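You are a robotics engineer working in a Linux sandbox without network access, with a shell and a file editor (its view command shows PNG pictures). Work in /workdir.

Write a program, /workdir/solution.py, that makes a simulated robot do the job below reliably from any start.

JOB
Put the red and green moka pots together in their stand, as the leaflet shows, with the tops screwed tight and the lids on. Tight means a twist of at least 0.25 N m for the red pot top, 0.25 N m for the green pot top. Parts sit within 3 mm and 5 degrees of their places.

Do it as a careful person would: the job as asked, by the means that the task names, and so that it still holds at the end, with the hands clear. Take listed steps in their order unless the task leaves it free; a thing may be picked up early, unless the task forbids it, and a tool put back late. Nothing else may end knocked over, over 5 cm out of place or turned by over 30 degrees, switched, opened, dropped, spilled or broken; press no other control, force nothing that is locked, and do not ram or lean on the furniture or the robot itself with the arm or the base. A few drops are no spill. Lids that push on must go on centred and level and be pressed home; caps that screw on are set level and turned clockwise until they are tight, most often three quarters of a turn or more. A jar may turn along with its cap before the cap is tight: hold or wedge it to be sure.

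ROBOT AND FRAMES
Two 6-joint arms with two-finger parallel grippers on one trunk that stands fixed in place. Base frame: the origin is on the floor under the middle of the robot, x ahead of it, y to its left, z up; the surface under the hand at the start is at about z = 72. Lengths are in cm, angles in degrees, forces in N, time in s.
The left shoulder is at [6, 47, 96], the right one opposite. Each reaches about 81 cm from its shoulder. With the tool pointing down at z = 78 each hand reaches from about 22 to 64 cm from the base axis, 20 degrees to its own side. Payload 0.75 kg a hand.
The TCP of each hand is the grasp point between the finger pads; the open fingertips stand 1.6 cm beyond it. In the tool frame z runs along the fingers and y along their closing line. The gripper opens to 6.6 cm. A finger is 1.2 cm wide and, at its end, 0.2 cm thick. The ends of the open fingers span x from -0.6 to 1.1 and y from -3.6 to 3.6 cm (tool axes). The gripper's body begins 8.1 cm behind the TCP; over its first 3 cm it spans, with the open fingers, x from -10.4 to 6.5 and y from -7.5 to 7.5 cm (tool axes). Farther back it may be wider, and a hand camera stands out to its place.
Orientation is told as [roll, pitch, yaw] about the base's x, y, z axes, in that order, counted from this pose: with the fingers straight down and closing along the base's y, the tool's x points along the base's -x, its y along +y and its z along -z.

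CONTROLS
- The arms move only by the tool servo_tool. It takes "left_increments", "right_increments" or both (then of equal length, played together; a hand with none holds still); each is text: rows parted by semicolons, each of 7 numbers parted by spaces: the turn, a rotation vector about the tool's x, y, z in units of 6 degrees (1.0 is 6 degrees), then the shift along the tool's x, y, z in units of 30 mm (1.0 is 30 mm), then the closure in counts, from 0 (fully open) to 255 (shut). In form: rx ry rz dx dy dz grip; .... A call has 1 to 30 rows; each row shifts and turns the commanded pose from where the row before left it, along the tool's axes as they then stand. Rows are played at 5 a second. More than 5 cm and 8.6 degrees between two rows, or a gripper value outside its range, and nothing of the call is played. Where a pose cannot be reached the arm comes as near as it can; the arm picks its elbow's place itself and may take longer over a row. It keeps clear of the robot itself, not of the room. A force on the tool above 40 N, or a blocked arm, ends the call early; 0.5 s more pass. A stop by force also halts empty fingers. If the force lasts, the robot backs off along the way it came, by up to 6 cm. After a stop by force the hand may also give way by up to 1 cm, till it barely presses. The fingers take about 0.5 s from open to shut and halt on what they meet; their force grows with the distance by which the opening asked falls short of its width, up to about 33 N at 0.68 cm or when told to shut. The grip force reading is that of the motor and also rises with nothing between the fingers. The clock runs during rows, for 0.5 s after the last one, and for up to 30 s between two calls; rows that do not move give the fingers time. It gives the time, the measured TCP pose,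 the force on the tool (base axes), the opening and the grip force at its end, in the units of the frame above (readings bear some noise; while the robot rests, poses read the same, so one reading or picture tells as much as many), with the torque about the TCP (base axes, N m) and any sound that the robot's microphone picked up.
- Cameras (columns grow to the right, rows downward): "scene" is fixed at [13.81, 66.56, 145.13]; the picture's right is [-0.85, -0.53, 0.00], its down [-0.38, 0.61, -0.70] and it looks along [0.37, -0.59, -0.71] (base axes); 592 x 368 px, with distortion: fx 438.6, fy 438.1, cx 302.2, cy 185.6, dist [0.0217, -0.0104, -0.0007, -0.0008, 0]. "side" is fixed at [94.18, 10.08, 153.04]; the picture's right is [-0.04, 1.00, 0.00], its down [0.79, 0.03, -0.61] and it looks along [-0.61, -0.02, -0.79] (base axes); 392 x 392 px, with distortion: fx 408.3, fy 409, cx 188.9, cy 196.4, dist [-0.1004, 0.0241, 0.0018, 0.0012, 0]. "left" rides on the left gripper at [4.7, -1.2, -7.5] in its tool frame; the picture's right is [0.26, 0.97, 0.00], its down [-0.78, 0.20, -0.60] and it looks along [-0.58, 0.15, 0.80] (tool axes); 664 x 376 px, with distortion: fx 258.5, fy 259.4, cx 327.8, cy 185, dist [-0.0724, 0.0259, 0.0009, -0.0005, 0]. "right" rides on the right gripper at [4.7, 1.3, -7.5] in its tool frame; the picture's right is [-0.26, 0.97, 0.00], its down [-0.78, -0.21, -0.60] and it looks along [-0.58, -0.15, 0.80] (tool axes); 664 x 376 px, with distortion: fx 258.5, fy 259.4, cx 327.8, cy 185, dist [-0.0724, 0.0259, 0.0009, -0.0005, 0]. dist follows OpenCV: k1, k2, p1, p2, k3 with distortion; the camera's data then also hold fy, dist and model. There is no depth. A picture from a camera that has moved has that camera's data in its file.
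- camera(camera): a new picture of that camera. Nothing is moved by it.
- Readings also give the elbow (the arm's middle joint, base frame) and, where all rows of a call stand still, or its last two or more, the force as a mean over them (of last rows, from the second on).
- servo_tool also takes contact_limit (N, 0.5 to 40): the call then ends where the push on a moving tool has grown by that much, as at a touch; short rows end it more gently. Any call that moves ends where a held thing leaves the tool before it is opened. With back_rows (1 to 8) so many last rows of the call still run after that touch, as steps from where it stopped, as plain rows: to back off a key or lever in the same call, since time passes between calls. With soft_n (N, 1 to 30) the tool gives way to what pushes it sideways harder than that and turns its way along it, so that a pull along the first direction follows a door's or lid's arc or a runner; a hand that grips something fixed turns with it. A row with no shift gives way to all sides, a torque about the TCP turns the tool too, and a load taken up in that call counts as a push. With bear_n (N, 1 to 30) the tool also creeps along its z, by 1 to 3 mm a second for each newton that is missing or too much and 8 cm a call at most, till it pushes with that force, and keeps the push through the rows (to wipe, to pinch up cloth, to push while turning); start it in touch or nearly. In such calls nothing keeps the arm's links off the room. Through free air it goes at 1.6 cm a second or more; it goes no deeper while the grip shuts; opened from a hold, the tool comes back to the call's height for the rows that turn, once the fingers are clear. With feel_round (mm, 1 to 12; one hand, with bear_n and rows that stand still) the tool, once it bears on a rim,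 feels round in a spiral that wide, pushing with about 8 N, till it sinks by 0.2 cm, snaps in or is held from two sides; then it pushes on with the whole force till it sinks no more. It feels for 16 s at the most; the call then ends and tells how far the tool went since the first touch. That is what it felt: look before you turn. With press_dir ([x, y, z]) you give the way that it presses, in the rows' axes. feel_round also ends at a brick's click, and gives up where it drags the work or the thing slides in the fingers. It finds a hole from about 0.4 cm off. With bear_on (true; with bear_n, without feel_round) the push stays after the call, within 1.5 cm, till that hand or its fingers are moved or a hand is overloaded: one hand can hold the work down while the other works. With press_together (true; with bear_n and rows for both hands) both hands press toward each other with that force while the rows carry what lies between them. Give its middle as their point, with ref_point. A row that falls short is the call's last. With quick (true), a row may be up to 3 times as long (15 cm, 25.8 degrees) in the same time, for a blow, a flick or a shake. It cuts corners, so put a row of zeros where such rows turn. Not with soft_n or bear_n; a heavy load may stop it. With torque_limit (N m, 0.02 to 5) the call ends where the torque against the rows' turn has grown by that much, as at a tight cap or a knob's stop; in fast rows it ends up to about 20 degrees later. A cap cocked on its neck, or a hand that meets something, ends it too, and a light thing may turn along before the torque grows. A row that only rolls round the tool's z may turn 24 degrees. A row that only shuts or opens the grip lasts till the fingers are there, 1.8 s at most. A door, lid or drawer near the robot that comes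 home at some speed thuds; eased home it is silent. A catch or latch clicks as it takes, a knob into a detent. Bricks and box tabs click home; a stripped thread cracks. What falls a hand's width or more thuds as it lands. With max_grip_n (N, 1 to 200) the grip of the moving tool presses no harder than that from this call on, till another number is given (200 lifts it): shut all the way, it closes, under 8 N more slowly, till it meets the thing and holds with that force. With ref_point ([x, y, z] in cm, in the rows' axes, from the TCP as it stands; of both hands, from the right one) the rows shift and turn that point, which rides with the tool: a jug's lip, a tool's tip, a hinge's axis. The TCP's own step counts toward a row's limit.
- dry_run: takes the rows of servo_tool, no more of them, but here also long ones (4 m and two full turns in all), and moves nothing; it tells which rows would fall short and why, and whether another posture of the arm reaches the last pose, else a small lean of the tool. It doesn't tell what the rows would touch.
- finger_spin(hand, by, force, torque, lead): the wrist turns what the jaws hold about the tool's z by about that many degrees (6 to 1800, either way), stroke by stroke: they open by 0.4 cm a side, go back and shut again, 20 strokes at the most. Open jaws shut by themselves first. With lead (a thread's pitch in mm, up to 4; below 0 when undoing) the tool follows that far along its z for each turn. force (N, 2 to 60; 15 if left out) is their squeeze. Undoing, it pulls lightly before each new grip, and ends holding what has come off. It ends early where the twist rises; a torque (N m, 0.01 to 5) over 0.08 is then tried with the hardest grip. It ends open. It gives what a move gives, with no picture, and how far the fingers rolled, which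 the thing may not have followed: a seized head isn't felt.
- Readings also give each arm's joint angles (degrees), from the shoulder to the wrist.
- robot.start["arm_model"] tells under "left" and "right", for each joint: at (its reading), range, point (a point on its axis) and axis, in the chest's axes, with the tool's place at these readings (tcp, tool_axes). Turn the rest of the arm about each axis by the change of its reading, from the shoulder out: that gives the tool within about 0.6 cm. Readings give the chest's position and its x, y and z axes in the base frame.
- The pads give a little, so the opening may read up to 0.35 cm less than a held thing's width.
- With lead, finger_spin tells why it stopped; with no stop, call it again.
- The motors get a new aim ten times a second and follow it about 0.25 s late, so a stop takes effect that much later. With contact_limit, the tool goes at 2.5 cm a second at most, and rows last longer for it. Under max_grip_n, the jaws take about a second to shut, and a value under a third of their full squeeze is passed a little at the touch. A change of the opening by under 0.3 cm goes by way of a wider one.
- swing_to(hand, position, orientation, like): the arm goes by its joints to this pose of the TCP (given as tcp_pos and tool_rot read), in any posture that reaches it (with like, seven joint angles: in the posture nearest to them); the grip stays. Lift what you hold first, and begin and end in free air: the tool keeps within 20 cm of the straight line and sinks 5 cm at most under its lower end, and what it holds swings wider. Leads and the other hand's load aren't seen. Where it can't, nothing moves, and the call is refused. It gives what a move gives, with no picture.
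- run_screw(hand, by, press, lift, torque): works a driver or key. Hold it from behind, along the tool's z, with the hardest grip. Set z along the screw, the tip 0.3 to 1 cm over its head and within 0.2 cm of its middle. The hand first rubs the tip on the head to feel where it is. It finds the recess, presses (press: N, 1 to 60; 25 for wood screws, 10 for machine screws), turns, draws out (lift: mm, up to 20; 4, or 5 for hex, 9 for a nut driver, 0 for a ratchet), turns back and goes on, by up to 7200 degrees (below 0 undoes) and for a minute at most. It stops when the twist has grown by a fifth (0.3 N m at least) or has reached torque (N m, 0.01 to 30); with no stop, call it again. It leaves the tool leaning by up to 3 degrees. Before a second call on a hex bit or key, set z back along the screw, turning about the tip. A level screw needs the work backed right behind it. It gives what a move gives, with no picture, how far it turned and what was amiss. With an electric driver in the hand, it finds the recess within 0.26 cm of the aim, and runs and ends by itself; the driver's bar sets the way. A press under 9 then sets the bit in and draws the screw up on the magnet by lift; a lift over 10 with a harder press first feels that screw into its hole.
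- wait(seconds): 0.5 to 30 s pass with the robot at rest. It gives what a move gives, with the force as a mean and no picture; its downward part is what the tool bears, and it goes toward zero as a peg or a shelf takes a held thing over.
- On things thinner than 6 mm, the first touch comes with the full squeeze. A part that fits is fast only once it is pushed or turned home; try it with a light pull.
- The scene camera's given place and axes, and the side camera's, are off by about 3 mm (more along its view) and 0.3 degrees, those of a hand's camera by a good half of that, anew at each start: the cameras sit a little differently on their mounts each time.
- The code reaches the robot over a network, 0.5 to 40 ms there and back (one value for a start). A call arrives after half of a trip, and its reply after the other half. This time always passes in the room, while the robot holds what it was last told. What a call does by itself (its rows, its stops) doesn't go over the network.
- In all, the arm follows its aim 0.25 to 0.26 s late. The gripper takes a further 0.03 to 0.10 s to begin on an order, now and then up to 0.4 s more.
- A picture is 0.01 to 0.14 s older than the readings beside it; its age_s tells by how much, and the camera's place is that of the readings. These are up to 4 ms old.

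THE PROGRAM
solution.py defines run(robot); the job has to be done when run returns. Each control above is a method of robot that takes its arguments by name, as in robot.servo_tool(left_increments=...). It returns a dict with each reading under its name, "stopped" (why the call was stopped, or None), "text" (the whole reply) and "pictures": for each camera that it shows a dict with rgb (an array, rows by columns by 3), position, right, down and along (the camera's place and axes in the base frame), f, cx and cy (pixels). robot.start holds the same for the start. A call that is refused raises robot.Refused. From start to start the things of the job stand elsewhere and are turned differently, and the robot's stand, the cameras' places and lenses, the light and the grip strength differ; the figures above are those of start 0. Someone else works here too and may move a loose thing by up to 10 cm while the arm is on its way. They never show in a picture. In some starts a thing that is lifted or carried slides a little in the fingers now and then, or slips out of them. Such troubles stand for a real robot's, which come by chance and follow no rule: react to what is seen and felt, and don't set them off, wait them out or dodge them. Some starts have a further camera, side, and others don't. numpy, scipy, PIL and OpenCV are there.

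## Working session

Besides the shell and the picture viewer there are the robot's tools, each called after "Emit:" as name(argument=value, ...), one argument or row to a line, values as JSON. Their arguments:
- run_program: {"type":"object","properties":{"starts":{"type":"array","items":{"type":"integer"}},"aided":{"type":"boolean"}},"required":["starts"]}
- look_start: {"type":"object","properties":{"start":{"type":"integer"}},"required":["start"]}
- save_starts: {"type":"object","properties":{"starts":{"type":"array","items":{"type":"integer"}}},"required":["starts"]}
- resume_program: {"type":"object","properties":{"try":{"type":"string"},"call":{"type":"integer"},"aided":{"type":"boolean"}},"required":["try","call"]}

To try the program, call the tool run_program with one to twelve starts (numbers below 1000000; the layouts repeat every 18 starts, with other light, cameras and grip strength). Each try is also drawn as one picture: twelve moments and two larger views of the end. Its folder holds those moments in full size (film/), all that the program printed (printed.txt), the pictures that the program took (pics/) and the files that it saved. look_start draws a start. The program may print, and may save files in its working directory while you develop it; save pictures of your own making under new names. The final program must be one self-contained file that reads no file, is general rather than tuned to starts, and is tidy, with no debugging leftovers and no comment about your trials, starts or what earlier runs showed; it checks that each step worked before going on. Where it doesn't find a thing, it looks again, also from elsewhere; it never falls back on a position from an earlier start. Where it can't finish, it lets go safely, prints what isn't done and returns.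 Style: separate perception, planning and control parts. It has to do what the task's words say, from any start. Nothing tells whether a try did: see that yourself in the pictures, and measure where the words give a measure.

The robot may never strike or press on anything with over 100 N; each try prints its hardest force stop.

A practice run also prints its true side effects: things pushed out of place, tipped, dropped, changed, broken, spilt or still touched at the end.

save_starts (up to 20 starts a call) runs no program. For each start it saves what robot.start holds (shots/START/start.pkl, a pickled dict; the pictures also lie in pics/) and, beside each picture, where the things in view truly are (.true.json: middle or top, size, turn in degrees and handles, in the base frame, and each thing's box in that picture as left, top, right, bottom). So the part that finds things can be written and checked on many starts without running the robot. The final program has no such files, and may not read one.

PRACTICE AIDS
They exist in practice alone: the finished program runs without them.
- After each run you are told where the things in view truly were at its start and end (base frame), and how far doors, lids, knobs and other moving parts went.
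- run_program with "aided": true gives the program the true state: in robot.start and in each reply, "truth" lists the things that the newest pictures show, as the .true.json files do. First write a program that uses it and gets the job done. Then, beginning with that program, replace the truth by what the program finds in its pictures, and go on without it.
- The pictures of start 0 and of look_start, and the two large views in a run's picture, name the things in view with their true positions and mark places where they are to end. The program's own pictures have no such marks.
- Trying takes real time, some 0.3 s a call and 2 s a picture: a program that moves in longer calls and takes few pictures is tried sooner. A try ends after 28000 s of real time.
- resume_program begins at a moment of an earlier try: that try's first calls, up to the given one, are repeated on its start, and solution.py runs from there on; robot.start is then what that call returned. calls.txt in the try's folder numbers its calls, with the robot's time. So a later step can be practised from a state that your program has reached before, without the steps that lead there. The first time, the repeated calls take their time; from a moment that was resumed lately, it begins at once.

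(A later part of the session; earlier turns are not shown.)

```bash
cd /workdir && grep -n -E "SETBACK|^pick|cocking|sink left|large plate|large gasket" runs/040_start170/log.txt | awk '/pick large plate/{p=1} p' | head -70 | cut -c1-220
```

```text
145:pick large plate left lean 0 yaw -26 cost 2.2 spot None 
146:  [54 #417] pick/pick_upright large plate [57.46 21.99 74.08] d [0.02 0.02 0.04] tilt [-0.1 -0.2] sup 0.84 seen 0.90  | true [57.1 22.  73.9] off [ 0.36 -0.01  0.18] t0 y-90.0
147:  [54 #417] cocking/cocking large plate [57.06 21.78 74.05] d [-0.4  -0.21 -0.03] tilt [ 0. -0.] sup 0.26 seen 0.89 NONE | true [57.1 22.  73.9] off [-0.04 -0.22  0.15] t0 y-90.0
148:  cocking large plate 1.10 true t0
150:  sink left -0.03 2 [ 0.03 -0.08] p [57.48 22.05 76.05] F [-13.3, 7.0, 3.9] M [0.1, 0.16, -0.05] w 2.56 0.1
152:  [55 #426] measure_hold/measure_hold large plate [57.44 22.15 74.19] d [-0.01  0.16  0.11] tilt [ 0.  -0.8] sup 0.96 seen 0.51  | true [57.1 22.2 74. ] off [ 0.34 -0.05  0.19] t0 y-90.0
156:  [56 #434] measure_hold/measure_hold large plate [44.5  10.99 83.73] d [ 0.04 -0.    0.02] tilt [-0.1 -0.9] sup 0.92 seen 0.51  | true [44.2 11.  83.6] off [ 0.3  -0.01  0.13] t0 y-102.0
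158:  [56 #434] line_up/measure_base large gasket [44.66 16.73 80.78] d [ 0.   -0.03  0.08] tilt [0. 0.] sup 0.97 seen 0.95  | true [44.4 16.8 80.6] off [ 0.26 -0.07  0.18] t0 y-100.0
160:  sink left 0.60 7 [0.03 0.05] p [44.71 16.53 83.13] F [3.3, -3.4, 9.5] M [0.17, 0.19, -0.02] w 1.09 15.5
164:  [57 #462] put_in_place/let_go large plate [44.7  16.69 81.47] d [0.06 0.01 0.17] tilt [-0.2 -0.3] sup 0.50 seen 0.87  | true [44.6 16.6 81.2] off [0.1  0.09 0.27] t2 y-101.0
165:  [57 #462] cocking/cocking large plate [44.74 16.75 81.38] d [ 0.05  0.06 -0.09] tilt [ 0. -0.] sup 0.83 seen 0.80  | true [44.6 16.6 81.2] off [0.14 0.15 0.18] t2 y-101.0
166:  [57 #462] cocking/cocking large plate [44.96 16.58 81.38] d [ 0.21 -0.16 -0.  ] tilt [ 0. -0.] sup 0.47 seen 0.86  | true [44.6 16.6 81.2] off [ 0.36 -0.02  0.18] t2 y-101.0
167:  cocking large plate 1.58 true t2
168:!! SETBACK 1 the large plate doesn't sit right | lost None
170:pick large plate left lean 0 yaw -38 cost 0.0 spot None 
171:  [58 #464] pick/pick_upright large plate [44.91 16.63 81.46] d [ 0.21 -0.06 -0.01] tilt [-0.2 -0.4] sup 0.56 seen 0.87  | true [44.6 16.6 81.2] off [0.31 0.03 0.26] t2 y-101.0
172:  [58 #464] cocking/cocking large plate [44.76 16.75 81.3 ] d [-0.15  0.12 -0.16] tilt [0. 0.] sup 0.80 seen 0.83  | true [44.6 16.6 81.2] off [0.16 0.15 0.1 ] t2 y-101.0
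173:  [58 #464] cocking/cocking large plate [44.95 16.72 81.3 ] d [ 0.18 -0.02  0.  ] tilt [0. 0.] sup 0.40 seen 0.91 NONE | true [44.6 16.6 81.2] off [0.35 0.12 0.1 ] t2 y-101.0
174:  cocking large plate 1.10 true t2
176:  sink left -0.23 5 [ 0.1  -0.02] p [44.85 16.6  83.23] F [2.3, -2.5, 2.6] M [0.1, 0.22, -0.01] w 2.58 0.1
178:  [59 #472] measure_hold/measure_hold large plate [44.91 16.66 81.58] d [-0.    0.03  0.12] tilt [-1.4 -0.1] sup 0.81 seen 0.46  | true [44.6 16.7 81.1] off [ 0.31 -0.04  0.48] t2 y-101.0
182:  [60 #479] measure_hold/measure_hold large plate [44.46 11.08 83.33] d [-0.01  0.03 -0.1 ] tilt [-0.4 -0.9] sup 0.97 seen 0.47  | true [44.2 11.1 83.1] off [ 0.26 -0.02  0.23] t1 y-100.0
184:  [60 #479] line_up/measure_base large gasket [44.68 16.83 80.76] d [0.02 0.1  0.07] tilt [-0.  0.] sup 0.93 seen 1.00  | true [44.4 16.8 80.6] off [0.28 0.03 0.16] t0 y-100.0
186:  sink left 0.70 6 [-0.01  0.05] p [44.67 16.71 83.11] F [1.9, -2.5, 11.7] M [0.28, 0.07, -0.01] w 1.07 17.6
190:  [61 #497] put_in_place/let_go large plate [44.7  16.75 81.36] d [ 0.01 -0.03  0.07] tilt [0.6 0.1] sup 0.51 seen 0.87  | true [44.6 16.7 81.2] off [0.1  0.05 0.16] t3 y-100.0
191:  [61 #497] cocking/cocking large plate [44.76 16.79 81.35] d [ 0.06  0.04 -0.01] tilt [ 0. -0.] sup 0.79 seen 0.80  | true [44.6 16.7 81.2] off [0.16 0.09 0.15] t3 y-100.0
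192:  [61 #497] cocking/cocking large plate [45.   16.69 81.35] d [ 0.25 -0.11 -0.  ] tilt [ 0. -0.] sup 0.50 seen 0.84  | true [44.6 16.7 81.2] off [ 0.4  -0.01  0.15] t3 y-100.0
193:  cocking large plate 1.57 true t3
194:!! SETBACK 2 the large plate doesn't sit right | lost None
196:pick large plate left lean 0 yaw -38 cost 0.0 spot None 
197:  [62 #499] pick/pick_upright large plate [44.73 16.71 81.35] d [ 0.03 -0.04 -0.01] tilt [0.6 0. ] sup 0.44 seen 0.90  | true [44.6 16.7 81.2] off [0.13 0.01 0.15] t3 y-100.0
198:  [62 #499] cocking/cocking large plate [44.78 16.78 81.32] d [ 0.05  0.07 -0.03] tilt [ 0. -0.] sup 0.84 seen 0.89  | true [44.6 16.7 81.2] off [0.18 0.08 0.12] t3 y-100.0
199:  [62 #499] cocking/cocking large plate [45.03 16.66 81.32] d [ 0.25 -0.12  0.  ] tilt [ 0. -0.] sup 0.47 seen 0.92  | true [44.6 16.7 81.2] off [ 0.43 -0.04  0.12] t3 y-100.0
200:  cocking large plate 1.65 true t3
202:  sink left -0.07 4 [0.02 0.05] p [44.75 16.63 83.28] F [1.5, -2.2, 3.6] M [0.15, 0.15, -0.03] w 2.68 0.1
204:  [63 #506] measure_hold/measure_hold large plate [44.6  16.81 81.55] d [-0.12  0.1   0.2 ] tilt [ 1.1 -5.3] sup 0.72 seen 0.51  | true [44.6 16.7 81.1] off [0.   0.11 0.45] t3 y-99.0
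208:  [64 #513] measure_hold/measure_hold large plate [43.27 11.98 83.84] d [ 0.22 -0.15  0.13] tilt [0.2 5.6] sup 0.84 seen 0.46  | true [43.  12.  83.1] off [ 0.27 -0.02  0.74] t7 y-99.0
210:  [64 #513] line_up/measure_base large gasket [44.66 16.78 80.77] d [-0.02 -0.06  0.08] tilt [ 0. -0.] sup 0.96 seen 0.94  | true [44.4 16.8 80.6] off [ 0.26 -0.02  0.17] t0 y-99.0
212:  sink left 0.94 7 [-0.1  0. ] p [44.65 16.75 83.2 ] F [-4.6, 3.8, 8.8] M [0.06, 0.18, 0.02] w 1.07 16.3
214:!! SETBACK 3 the large plate didn't go in | lost None
216:  [65 #529] measure_hold/measure_hold large plate [44.33 11.07 83.27] d [ 0.03  0.04 -0.12] tilt [-0.4 -1.1] sup 0.94 seen 0.46  | true [44.1 11.  82.8] off [0.23 0.07 0.47] t2 y-99.0
218:  [65 #529] line_up/measure_base large gasket [44.63 16.79 80.78] d [-0.03  0.02  0.08] tilt [0. 0.] sup 0.91 seen 1.00  | true [44.4 16.8 80.6] off [ 0.23 -0.01  0.18] t0 y-99.0
220:  sink left 0.72 5 [-0.09 -0.01] p [44.58 16.75 83.11] F [3.6, -3.2, 11.4] M [0.14, 0.19, -0.04] w 1.08 17.1
224:  [66 #550] put_in_place/let_go large plate [44.95 16.73 81.56] d [ 0.22 -0.07  0.27] tilt [-4.1  0.1] sup 0.78 seen 0.77  | true [44.6 16.7 81.2] off [0.35 0.03 0.36] t3 y-98.0
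225:  [66 #550] cocking/cocking large plate [44.7  16.79 81.36] d [-0.25  0.05 -0.19] tilt [0. 0.] sup 0.83 seen 0.77  | true [44.6 16.7 81.2] off [0.1  0.09 0.16] t3 y-98.0
226:  [66 #550] cocking/cocking large plate [44.98 16.72 81.36] d [ 0.28 -0.07 -0.  ] tilt [0. 0.] sup 0.52 seen 0.84  | true [44.6 16.7 81.2] off [0.38 0.02 0.16] t3 y-98.0
227:  cocking large plate 1.70 true t3
228:!! SETBACK 4 the large plate doesn't sit right | lost None
230:pick large plate left lean 0 yaw -38 cost 0.0 spot None 
231:  [67 #552] pick/pick_upright large plate [44.97 16.74 81.58] d [0.02 0.01 0.03] tilt [-4.5  0.1] sup 0.67 seen 0.86  | true [44.6 16.7 81.2] off [0.37 0.04 0.38] t3 y-98.0
232:  [67 #552] cocking/cocking large plate [44.73 16.78 81.35] d [-0.23  0.04 -0.23] tilt [ 0. -0.] sup 0.82 seen 0.87  | true [44.6 16.7 81.2] off [0.13 0.08 0.15] t3 y-98.0
233:  [67 #552] cocking/cocking large plate [44.73 16.7  81.36] d [ 0.   -0.08  0.  ] tilt [0. 0.] sup 0.43 seen 0.91  | true [44.6 16.7 81.2] off [ 0.13 -0.    0.16] t3 y-98.0
234:  cocking large plate 0.48 true t3
236:  sink left 0.04 5 [-0.01 -0.09] p [44.95 16.79 83.62] F [0.9, 0.5, 3.4] M [0.12, 0.23, 0.03] w 2.53 0.0
238:  [68 #561] measure_hold/measure_hold large plate [44.65 16.85 81.88] d [-0.32  0.11  0.29] tilt [-5.3  0.6] sup 0.98 seen 0.51  | true [44.6 16.8 81.2] off [0.05 0.05 0.68] t3 y-98.0
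242:  [69 #568] measure_hold/measure_hold large plate [44.67 11.08 83.19] d [ 0.33 -0.08 -0.53] tilt [ 0.2 -0.8] sup 0.91 seen 0.50  | true [44.4 11.1 83. ] off [ 0.27 -0.02  0.19] t2 y-98.0
244:  [69 #568] line_up/measure_base large gasket [44.68 16.79 80.76] d [ 0.05 -0.    0.07] tilt [ 0. -0.] sup 0.91 seen 1.00  | true [44.4 16.8 80.6] off [ 0.28 -0.01  0.16] t0 y-99.0
246:  sink left 0.55 9 [-0.1   0.01] p [44.8  16.72 83.32] F [5.5, -2.5, 9.2] M [0.15, 0.13, 0.0] w 1.11 16.1
250:  [70 #594] put_in_place/let_go large plate [45.01 16.45 81.39] d [ 0.23 -0.32  0.1 ] tilt [-1.5  0.3] sup 0.55 seen 0.73  | true [44.7 16.7 81.1] off [ 0.31 -0.25  0.29] t4 y-97.0
251:  [70 #594] cocking/cocking large plate [44.74 16.77 81.36] d [-0.27  0.32 -0.03] tilt [0. 0.] sup 0.85 seen 0.73  | true [44.7 16.7 81.1] off [0.04 0.07 0.26] t4 y-97.0
252:  [70 #594] cocking/cocking large plate [45.07 16.72 81.36] d [ 0.33 -0.05  0.  ] tilt [0. 0.] sup 0.48 seen 0.77  | true [44.7 16.7 81.1] off [0.37 0.02 0.26] t4 y-97.0
253:  cocking large plate 1.95 true t4
254:!! SETBACK 5 the large plate doesn't sit right | lost None
256:pick large plate left lean 0 yaw -38 cost 0.0 spot None 
257:  [71 #596] pick/pick_upright large plate [45.07 16.7  81.48] d [0.06 0.25 0.09] tilt [-2.3  0.4] sup 0.55 seen 0.91  | true [44.7 16.7 81.1] off [ 0.37 -0.    0.38] t4 y-97.0
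258:  [71 #596] cocking/cocking large plate [44.75 16.77 81.35] d [-0.32  0.07 -0.13] tilt [0. 0.] sup 0.89 seen 0.92  | true [44.7 16.7 81.1] off [0.05 0.07 0.25] t4 y-97.0
259:  [71 #596] cocking/cocking large plate [44.96 16.68 81.35] d [ 0.21 -0.09  0.  ] tilt [0. 0.] sup 0.48 seen 0.93  | true [44.7 16.7 81.1] off [ 0.26 -0.02  0.25] t4 y-97.0
260:  cocking large plate 1.32 true t4
262:  sink left -0.08 4 [-0.06 -0.08] p [45.14 16.76 83.4 ] F [0.0, 0.9, 3.5] M [-0.03, -0.03, -0.01] w 2.58 0.0
264:  [72 #605] measure_hold/measure_hold large plate [45.08 16.71 81.45] d [ 0.01  0.01 -0.03] tilt [-2.7  0.5] sup 0.79 seen 0.47  | true [44.7 16.7 81.1] off [0.38 0.01 0.35] t4 y-97.0
```

```bash
cd /workdir && sed -n '156,164p;182,190p;216,224p;242,250p;266,285p' runs/040_start170/log.txt | cut -c1-200; awk '$1>=435 && $1<=458' runs/040_start170/trace.txt | cut -c1-200
```

```text
  [56 #434] measure_hold/measure_hold large plate [44.5  10.99 83.73] d [ 0.04 -0.    0.02] tilt [-0.1 -0.9] sup 0.92 seen 0.51  | true [44.2 11.  83.6] off [ 0.3  -0.01  0.13] t0 y-102.0
    grasp [0.17 0.1  1.83] [-0.7 -0.8]
  [56 #434] line_up/measure_base large gasket [44.66 16.73 80.78] d [ 0.   -0.03  0.08] tilt [0. 0.] sup 0.97 seen 0.95  | true [44.4 16.8 80.6] off [ 0.26 -0.07  0.18] t0 y-100.0
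  settle False 10 [-0.07 -0.   -1.03] [-0.06 -0.22 -0.03]
  sink left 0.60 7 [0.03 0.05] p [44.71 16.53 83.13] F [3.3, -3.4, 9.5] M [0.17, 0.19, -0.02] w 1.09 15.5
  press 8.0 1 p [44.75 16.53 83.08] F [-0.8, 0.3, 14.5] M [0.05, -0.15, -0.02] w 1.08 16.1 tilt 1.2
  grip (2.68,) p [45.11 16.37 83.29] F [-3.4, 2.5, 0.0] M [-0.14, -0.15, 0.03] w 2.68 0.1 
  rise 5 [-0.08  0.    1.11] 
  [57 #462] put_in_place/let_go large plate [44.7  16.69 81.47] d [0.06 0.01 0.17] tilt [-0.2 -0.3] sup 0.50 seen 0.87  | true [44.6 16.6 81.2] off [0.1  0.09 0.27] t2 y-101.0
  [60 #479] measure_hold/measure_hold large plate [44.46 11.08 83.33] d [-0.01  0.03 -0.1 ] tilt [-0.4 -0.9] sup 0.97 seen 0.47  | true [44.2 11.1 83.1] off [ 0.26 -0.02  0.23] t1 y-100.0
    grasp [-0.02  0.11  1.72] [ 1.3 -1. ]
  [60 #479] line_up/measure_base large gasket [44.68 16.83 80.76] d [0.02 0.1  0.07] tilt [-0.  0.] sup 0.93 seen 1.00  | true [44.4 16.8 80.6] off [0.28 0.03 0.16] t0 y-100.0
  settle True 2 [-0.05 -0.03 -1.19] [-0.65 -0.14 -0.05]
  sink left 0.70 6 [-0.01  0.05] p [44.67 16.71 83.11] F [1.9, -2.5, 11.7] M [0.28, 0.07, -0.01] w 1.07 17.6
  press 8.0 0 p [44.67 16.71 83.11] F [1.9, -2.5, 11.7] M [0.28, 0.07, -0.01] w 1.07 17.6 tilt 1.9
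  grip (2.67,) p [44.95 16.64 83.4 ] F [-3.4, 3.3, 1.0] M [0.16, 0.11, -0.04] w 2.68 0.1 
  rise 5 [-0.1   0.03  1.13] 
  [61 #497] put_in_place/let_go large plate [44.7  16.75 81.36] d [ 0.01 -0.03  0.07] tilt [0.6 0.1] sup 0.51 seen 0.87  | true [44.6 16.7 81.2] off [0.1  0.05 0.16] t3 y-100.0
  [65 #529] measure_hold/measure_hold large plate [44.33 11.07 83.27] d [ 0.03  0.04 -0.12] tilt [-0.4 -1.1] sup 0.94 seen 0.46  | true [44.1 11.  82.8] off [0.23 0.07 0.47] t2 y-99.0
    grasp [-0.06  0.08  1.7 ] [-0.8  1.4]
  [65 #529] line_up/measure_base large gasket [44.63 16.79 80.78] d [-0.03  0.02  0.08] tilt [0. 0.] sup 0.91 seen 1.00  | true [44.4 16.8 80.6] off [ 0.23 -0.01  0.18] t0 y-99.0
  settle True 5 [-0.05 -0.01 -1.12] [-0.3  -0.24 -0.16]
  sink left 0.72 5 [-0.09 -0.01] p [44.58 16.75 83.11] F [3.6, -3.2, 11.4] M [0.14, 0.19, -0.04] w 1.08 17.1
  press 8.0 1 p [44.58 16.76 83.08] F [6.7, -3.7, 15.0] M [0.23, 0.28, -0.07] w 1.08 16.3 tilt 1.8
  grip (2.67,) p [44.83 16.67 83.32] F [-3.6, 3.0, 2.3] M [0.11, 0.23, 0.03] w 2.69 0.0 
  rise 5 [-0.   -0.02  1.27] 
  [66 #550] put_in_place/let_go large plate [44.95 16.73 81.56] d [ 0.22 -0.07  0.27] tilt [-4.1  0.1] sup 0.78 seen 0.77  | true [44.6 16.7 81.2] off [0.35 0.03 0.36] t3 y-98.0
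  [69 #568] measure_hold/measure_hold large plate [44.67 11.08 83.19] d [ 0.33 -0.08 -0.53] tilt [ 0.2 -0.8] sup 0.91 seen 0.50  | true [44.4 11.1 83. ] off [ 0.27 -0.02  0.19] t2 y-98.0
    grasp [-0.08  0.13  2.08] [ 3.8 -2.9]
  [69 #568] line_up/measure_base large gasket [44.68 16.79 80.76] d [ 0.05 -0.    0.07] tilt [ 0. -0.] sup 0.91 seen 1.00  | true [44.4 16.8 80.6] off [ 0.28 -0.01  0.16] t0 y-99.0
  settle True 5 [ 0.01  0.05 -1.07] [-0.06 -0.46  0.28]
  sink left 0.55 9 [-0.1   0.01] p [44.8  16.72 83.32] F [5.5, -2.5, 9.2] M [0.15, 0.13, 0.0] w 1.11 16.1
  press 8.0 2 p [44.77 16.74 83.1 ] F [-3.6, 4.7, 12.7] M [0.07, -0.3, -0.02] w 1.11 16.3 tilt 4.6
  grip (2.6900000000000004,) p [45.11 16.59 83.44] F [1.2, -0.5, 1.5] M [0.09, 0.23, 0.02] w 2.69 0.0 
  rise 5 [-0.03  0.06  1.06] 
  [70 #594] put_in_place/let_go large plate [45.01 16.45 81.39] d [ 0.23 -0.32  0.1 ] tilt [-1.5  0.3] sup 0.55 seen 0.73  | true [44.7 16.7 81.1] off [ 0.31 -0.25  0.29] t4 y-97.0
  rise 5 [-0.02  0.06  1.11] 
== step at call 610 t 565 real 488
  [73 #612] measure_hold/measure_hold large plate [44.26 11.14 83.67] d [-0.04  0.01  0.1 ] tilt [-0.4 -0.6] sup 0.85 seen 0.47  | true [44.  11.1 83.3] off [0.26 0.04 0.37] t2 y-97.0
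    grasp [-0.06  0.09  1.67] [ 2.5 -1.4]
  [73 #612] line_up/measure_base large gasket [44.64 16.81 80.79] d [-0.04  0.02  0.1 ] tilt [-0.  0.] sup 0.88 seen 1.00  | true [44.4 16.8 80.6] off [0.24 0.01 0.19] t0 y-98.0
  settle True 3 [-0.01 -0.03 -1.33] [-0.45 -0.14 -0.13]
  sink left 0.75 7 [-0.15  0.09] p [44.77 16.67 83.12] F [3.1, -1.9, 8.5] M [0.21, 0.15, 0.02] w 1.09 16.5
  press 8.0 1 p [44.78 16.67 83.08] F [1.2, -2.3, 12.3] M [0.08, -0.3, 0.02] w 1.1 16.1 tilt 2.8
  grip (2.6900000000000004,) p [45.16 16.5  83.46] F [0.3, -0.9, 1.3] M [0.07, 0.17, -0.05] w 2.72 0.0 
  rise 5 [-0.03 -0.    1.12] 
  [74 #633] put_in_place/let_go large plate [44.68 16.75 81.38] d [-0.1   0.03  0.09] tilt [-3.3  0.6] sup 0.84 seen 0.90  | true [44.3 16.7 81.2] off [0.38 0.05 0.18] t0 y-96.0
  [74 #633] cocking/cocking large plate [44.63 16.76 81.33] d [-0.05  0.01 -0.05] tilt [0. 0.] sup 0.87 seen 0.86  | true [44.3 16.7 81.2] off [0.33 0.06 0.13] t0 y-96.0
  [74 #633] cocking/cocking large plate [44.57 16.75 81.34] d [-0.06 -0.01  0.01] tilt [-0. -0.] sup 0.75 seen 0.92  | true [44.3 16.7 81.2] off [0.27 0.05 0.14] t0 y-96.0
  cocking large plate 0.39 true t0
== step at call 633 t 583 real 503
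pick small plate right lean 21 yaw 39 cost 5.9 spot None 
  [75 #636] pick/pick_upright small plate [57.32 -6.03 74.1 ] d [-0.09 -0.01  0.09] tilt [-0.5 -0.2] sup 0.93 seen 0.96  | true [57.2 -6.  73.9] off [ 0.12 -0.03  0.2 ] t0 y-90.0
  [75 #636] cocking/cocking small plate [58.03 -5.53 74.07] d [ 0.71  0.5  -0.04] tilt [-0. -0.] sup 0.30 seen 0.83 NONE | true [57.2 -6.  73.9] off [0.83 0.47 0.17] t0 y-90.0
  cocking small plate 1.10 true t0
  settle True 1 [ 0.05  0.11 -1.31] [ 0.32 -0.05 -0.09]
435 servo_tool left rows 7 {} p [44.82, 16.69, 84.8] rot [-3.2, -0.4, -37.7] F [1.0, -1.5, 2.4] M [0.21, 0.13, -0.02] w 1.08 16.0 []
436 servo_tool left rows 1 {} p [44.6, 16.84, 84.43] rot [-3.5, 0.6, -37.6] F [-6.2, 4.8, 2.2] M [-0.07, -0.18, -0.01] w 1.08 15.6 []
437 servo_tool left rows 1 {} p [44.61, 16.84, 84.43] rot [-3.5, 0.6, -37.6] F [-6.6, 4.7, 1.0] M [0.0, -0.19, -0.06] w 1.08 15.6 []
438 servo_tool left rows 1 {} p [44.65, 16.9, 84.45] rot [-3.9, 0.5, -37.7] F [-0.7, 0.1, 1.7] M [0.17, 0.12, -0.02] w 1.08 15.6 []
439 servo_tool left rows 1 {} p [44.66, 16.9, 84.43] rot [-4.0, 0.5, -37.6] F [0.5, -0.4, 3.1] M [0.18, 0.13, -0.03] w 1.08 16.0 []
440 servo_tool left rows 1 {} p [44.58, 16.97, 84.21] rot [-4.0, 0.6, -37.6] F [3.0, -3.0, 2.6] M [0.18, 0.16, -0.03] w 1.08 15.8 []
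441 servo_tool left rows 1 {} p [44.57, 16.98, 84.2] rot [-4.0, 0.6, -37.6] F [-2.4, 1.4, 2.4] M [0.1, 0.04, -0.01] w 1.08 16.0 []
442 servo_tool left rows 1 {} p [44.57, 16.98, 84.19] rot [-4.0, 0.6, -37.6] F [-1.9, 0.1, 1.6] M [0.07, 0.04, -0.05] w 1.08 15.5 []
443 servo_tool left rows 1 {} p [44.57, 16.98, 84.18] rot [-4.0, 0.6, -37.6] F [-5.4, 3.8, 1.8] M [0.08, -0.04, -0.04] w 1.08 16.6 []
444 servo_tool left rows 1 {} p [44.73, 16.88, 84.11] rot [-4.0, 0.1, -37.6] F [-0.5, 1.0, 1.5] M [-0.01, 0.05, 0.0] w 1.08 15.9 []
445 servo_tool left rows 1 {} p [44.64, 16.92, 84.11] rot [-4.0, 0.3, -37.6] F [-4.0, 3.7, 1.1] M [-0.07, -0.03, 0.0] w 1.08 15.5 []
446 servo_tool left rows 1 {} p [44.66, 16.82, 84.06] rot [-3.9, 0.1, -37.6] F [-0.9, 0.7, 3.7] M [0.07, 0.2, 0.0] w 1.08 15.7 []
447 servo_tool left rows 1 {} p [44.63, 16.84, 83.98] rot [-3.9, 0.1, -37.6] F [2.3, -1.0, 2.2] M [0.11, 0.18, 0.0] w 1.08 15.7 []
448 servo_tool left rows 1 {} p [44.59, 16.9, 83.89] rot [-3.7, 0.2, -37.6] F [-0.2, 0.3, 2.6] M [-0.04, 0.02, -0.01] w 1.08 15.3 []
449 servo_tool left rows 1 {} p [44.62, 16.89, 83.79] rot [-3.6, 0.2, -37.6] F [1.6, -0.1, 3.6] M [0.03, 0.23, 0.0] w 1.08 15.8 []
450 servo_tool left rows 1 {} p [44.53, 16.96, 83.39] rot [-3.6, 0.6, -37.6] F [-2.5, 1.4, 2.6] M [0.0, 0.0, 0.02] w 1.08 16.1 []
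451 servo_tool left rows 1 {} p [44.51, 16.92, 83.22] rot [-3.8, 0.6, -37.4] F [0.3, -0.4, 3.9] M [0.17, 0.16, -0.04] w 1.08 16.0 []
452 servo_tool left rows 1 {} p [44.56, 16.87, 83.08] rot [-3.8, 0.3, -37.4] F [3.3, -3.4, 9.5] M [0.17, 0.19, -0.02] w 1.09 15.5 []
453 servo_tool left rows 1 {} p [44.59, 16.88, 83.04] rot [-3.8, 0.0, -37.3] F [-0.8, 0.3, 14.5] M [0.05, -0.15, -0.02] w 1.08 16.1 []
454 servo_tool left rows 1 {} p [44.86, 16.8, 83.27] rot [-3.4, -0.1, -37.3] F [-3.6, 2.9, 1.0] M [0.02, 0.16, 0.0] w 1.08 15.4 []
455 servo_tool left rows 1 {'max_grip_n': 200} p [44.95, 16.74, 83.24] rot [-3.4, -0.4, -37.1] F [-3.4, 2.5, 0.0] M [-0.14, -0.15, 0.03] w 2.68 0.1 []
456 servo_tool left rows 1 {} p [44.95, 16.8, 83.24] rot [-3.3, -0.2, -37.2] F [-0.4, 1.1, -2.2] M [-0.06, -0.07, 0.01] w 2.68 0.3 []
457 servo_tool left rows 1 {} p [44.84, 16.9, 83.29] rot [-3.2, 0.2, -37.2] F [-1.9, 1.5, -4.4] M [-0.1, -0.13, 0.01] w 2.68 0.1 []
458 servo_tool left rows 1 {} p [44.82, 16.83, 83.47] rot [-3.4, 0.4, -37.1] F [-1.0, 0.8, -6.0] M [-0.03, -0.24, -0.02] w 2.68 0.1 []
```

```bash
cd /workdir && awk '$1>=176 && $1<=188' runs/040_start172/trace.txt | cut -c1-260; grep -n "== step" runs/040_start172/log.txt; awk '$1>=345 && $1<=352' runs/040_start172/trace.txt | cut -c1-500;  awk '$1>=420 && $1<=436' runs/040_start172/trace.txt | cut -c1-420
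```

```text
176 servo_tool left rows 9 {} p [53.54, 9.91, 83.16] rot [-1.4, -11.5, -35.0] F [-11.2, 8.5, 1.7] M [0.11, 0.25, -0.04] w 6.19 0.1 []
178 servo_tool left rows 3 {} p [54.06, 9.62, 81.78] rot [-1.3, -13.3, -34.4] F [2.5, -1.3, 2.4] M [0.14, 0.24, 0.02] w 6.19 0.0 []
179 servo_tool left rows 1 {} p [53.81, 9.75, 81.25] rot [-1.4, -12.6, -34.4] F [-10.6, 8.7, 1.8] M [-0.18, -0.17, 0.02] w 6.19 0.0 ['heard: thud']
180 servo_tool left rows 1 {} p [53.72, 9.84, 81.07] rot [-1.4, -12.2, -34.3] F [4.0, -3.3, 2.5] M [0.1, 0.26, -0.03] w 6.19 0.0 []
181 servo_tool left rows 1 {} p [53.69, 9.82, 81.04] rot [-1.4, -12.1, -34.6] F [4.2, -2.6, 2.2] M [0.18, 0.15, 0.01] w 6.19 0.1 []
182 servo_tool left rows 1 {} p [53.7, 9.72, 81.04] rot [-1.4, -12.3, -34.7] F [-3.4, 2.9, 3.6] M [0.2, 0.16, -0.02] w 6.19 0.1 []
183 servo_tool left rows 1 {} p [53.71, 9.64, 80.67] rot [-1.4, -12.7, -34.7] F [1.5, -1.6, 4.0] M [0.18, 0.16, -0.03] w 6.19 0.1 []
184 servo_tool left rows 1 {} p [53.65, 9.68, 80.15] rot [-1.4, -12.7, -34.7] F [2.0, -1.0, 3.1] M [0.22, 0.18, -0.04] w 6.19 0.0 []
185 servo_tool left rows 1 {} p [53.58, 9.73, 79.76] rot [-1.5, -12.4, -34.3] F [-4.0, 2.7, 2.8] M [0.04, 0.0, -0.04] w 6.19 0.1 []
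186 servo_tool left rows 1 {'max_grip_n': 15} p [53.52, 9.69, 79.58] rot [-1.7, -12.3, -34.4] F [3.3, -2.9, 2.9] M [0.23, 0.15, 0.01] w 0.04 0.0 []
187 servo_tool left rows 1 {} p [53.63, 9.78, 79.77] rot [-1.3, -12.2, -34.7] F [-9.0, 6.6, 2.3] M [-0.05, -0.14, -0.04] w 0.04 0.2 []
188 servo_tool left rows 1 {'max_grip_n': 200} p [53.63, 9.78, 79.77] rot [-1.3, -12.2, -34.8] F [-9.3, 6.0, 1.9] M [-0.01, -0.09, 0.01] w 1.62 0.1 []
1:== step at call 46 t 64 real 65
10:== step at call 67 t 95 real 83
19:== step at call 109 t 129 real 111
28:== step at call 132 t 148 real 126
37:== step at call 175 t 184 real 155
49:== step at call 248 t 292 real 244
55:== step at call 273 t 330 real 267
63:== step at call 350 t 442 real 349
70:== step at call 438 t 528 real 387
77:== step at call 524 t 598 real 423
84:== step at call 609 t 668 real 456
345 servo_tool right rows 14 {} p [35.85, -4.34, 97.93] rot [14.4, 13.8, 177.8] F [10.7, 19.1, 3.6] M [-0.13, 0.16, -0.14] w 6.58 0.0 []
347 servo_tool right rows 14 {} p [38.99, -6.09, 95.08] rot [-17.1, 20.4, 110.0] F [1.3, 3.4, 3.9] M [-0.14, 0.18, -0.07] w 6.58 0.2 []
349 servo_tool right rows 16 {} p [42.46, -8.16, 91.8] rot [-17.7, -13.5, 46.4] F [9.3, 13.0, 0.1] M [-0.15, 0.14, -0.1] w 6.58 0.2 []
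351 servo_tool right rows 18 {} p [29.49, -48.29, 99.51] rot [-5.2, 1.3, 2.5] F [6.5, 0.6, 0.4] M [0.0, -0.22, 0.07] w 6.58 0.1 []
352 servo_tool left rows 17 {} p [27.65, 24.62, 80.59] rot [-1.6, -46.0, 31.6] F [0.0, 1.5, 3.9] M [0.21, -0.12, 0.14] w 6.22 0.1 []
420 servo_tool left rows 1 {} p [27.12, 24.48, 79.09] rot [-1.0, -45.3, 31.0] F [-0.2, 0.0, 1.7] M [0.01, 0.0, 0.0] w 6.22 0.1 []
421 servo_tool left rows 1 {} p [27.12, 24.48, 79.09] rot [-1.0, -45.3, 31.0] F [-0.1, 0.6, 1.5] M [0.02, 0.01, -0.02] w 6.22 0.0 []
422 servo_tool left rows 1 {} p [27.12, 24.48, 79.09] rot [-0.9, -45.3, 31.0] F [0.1, 0.8, 0.6] M [-0.04, -0.03, -0.01] w 6.22 0.0 []
423 servo_tool left rows 1 {} p [27.12, 24.48, 79.08] rot [-0.9, -45.3, 31.0] F [-0.1, 1.0, 0.4] M [0.0, 0.0, 0.01] w 6.22 0.1 []
424 servo_tool left rows 1 {} p [27.12, 24.48, 79.08] rot [-0.9, -45.3, 31.0] F [-0.3, 0.2, 0.0] M [0.03, -0.03, -0.02] w 6.22 0.0 []
425 servo_tool left rows 1 {} p [27.12, 24.49, 79.08] rot [-0.9, -45.3, 31.0] F [-0.8, 0.6, 0.8] M [-0.01, -0.03, 0.01] w 6.22 0.1 []
426 servo_tool left rows 1 {} p [27.12, 24.49, 79.08] rot [-0.9, -45.3, 31.0] F [-0.8, 0.4, 1.0] M [-0.02, -0.01, -0.01] w 6.22 0.1 []
427 servo_tool left rows 1 {} p [27.12, 24.49, 79.08] rot [-0.9, -45.3, 31.0] F [0.1, 0.6, 0.5] M [0.0, -0.04, 0.01] w 6.22 0.1 []
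428 servo_tool left rows 1 {} p [27.12, 24.49, 79.08] rot [-0.9, -45.3, 31.0] F [0.4, -0.5, 1.0] M [-0.01, 0.01, 0.02] w 6.22 0.1 []
429 servo_tool left rows 1 {} p [27.11, 24.45, 79.07] rot [-0.9, -45.3, 31.0] F [-0.8, 0.5, 1.1] M [0.0, -0.03, 0.0] w 6.22 0.0 []
430 servo_tool left rows 1 {} p [27.11, 24.45, 79.07] rot [-0.9, -45.3, 31.0] F [0.2, -0.3, 0.9] M [0.0, -0.05, -0.03] w 6.22 0.0 []
431 servo_tool left rows 1 {} p [27.11, 24.45, 79.07] rot [-0.9, -45.3, 31.0] F [0.2, 0.5, 1.9] M [0.0, 0.03, 0.0] w 6.22 0.2 []
432 servo_tool left rows 1 {} p [27.11, 24.45, 79.07] rot [-0.9, -45.3, 31.0] F [0.0, 1.2, 0.9] M [0.03, -0.08, -0.03] w 6.22 0.0 []
433 servo_tool left rows 1 {} p [27.11, 24.45, 79.07] rot [-0.9, -45.3, 31.0] F [-0.2, 0.4, -0.1] M [0.0, 0.01, 0.01] w 6.22 0.1 []
434 servo_tool left rows 1 {} p [27.11, 24.46, 79.07] rot [-0.9, -45.3, 31.0] F [-0.2, 0.8, 0.6] M [-0.04, -0.01, 0.03] w 6.22 0.1 []
435 servo_tool left rows 1 {} p [27.11, 24.46, 79.07] rot [-0.9, -45.3, 31.0] F [-0.7, 0.6, 0.5] M [-0.01, -0.04, -0.04] w 6.22 0.1 []
436 servo_tool left rows 1 {} p [27.11, 24.46, 79.07] rot [-0.9, -45.3, 31.0] F [-1.1, 0.6, 1.0] M [-0.02, -0.04, -0.01] w 6.22 0.0 []
```

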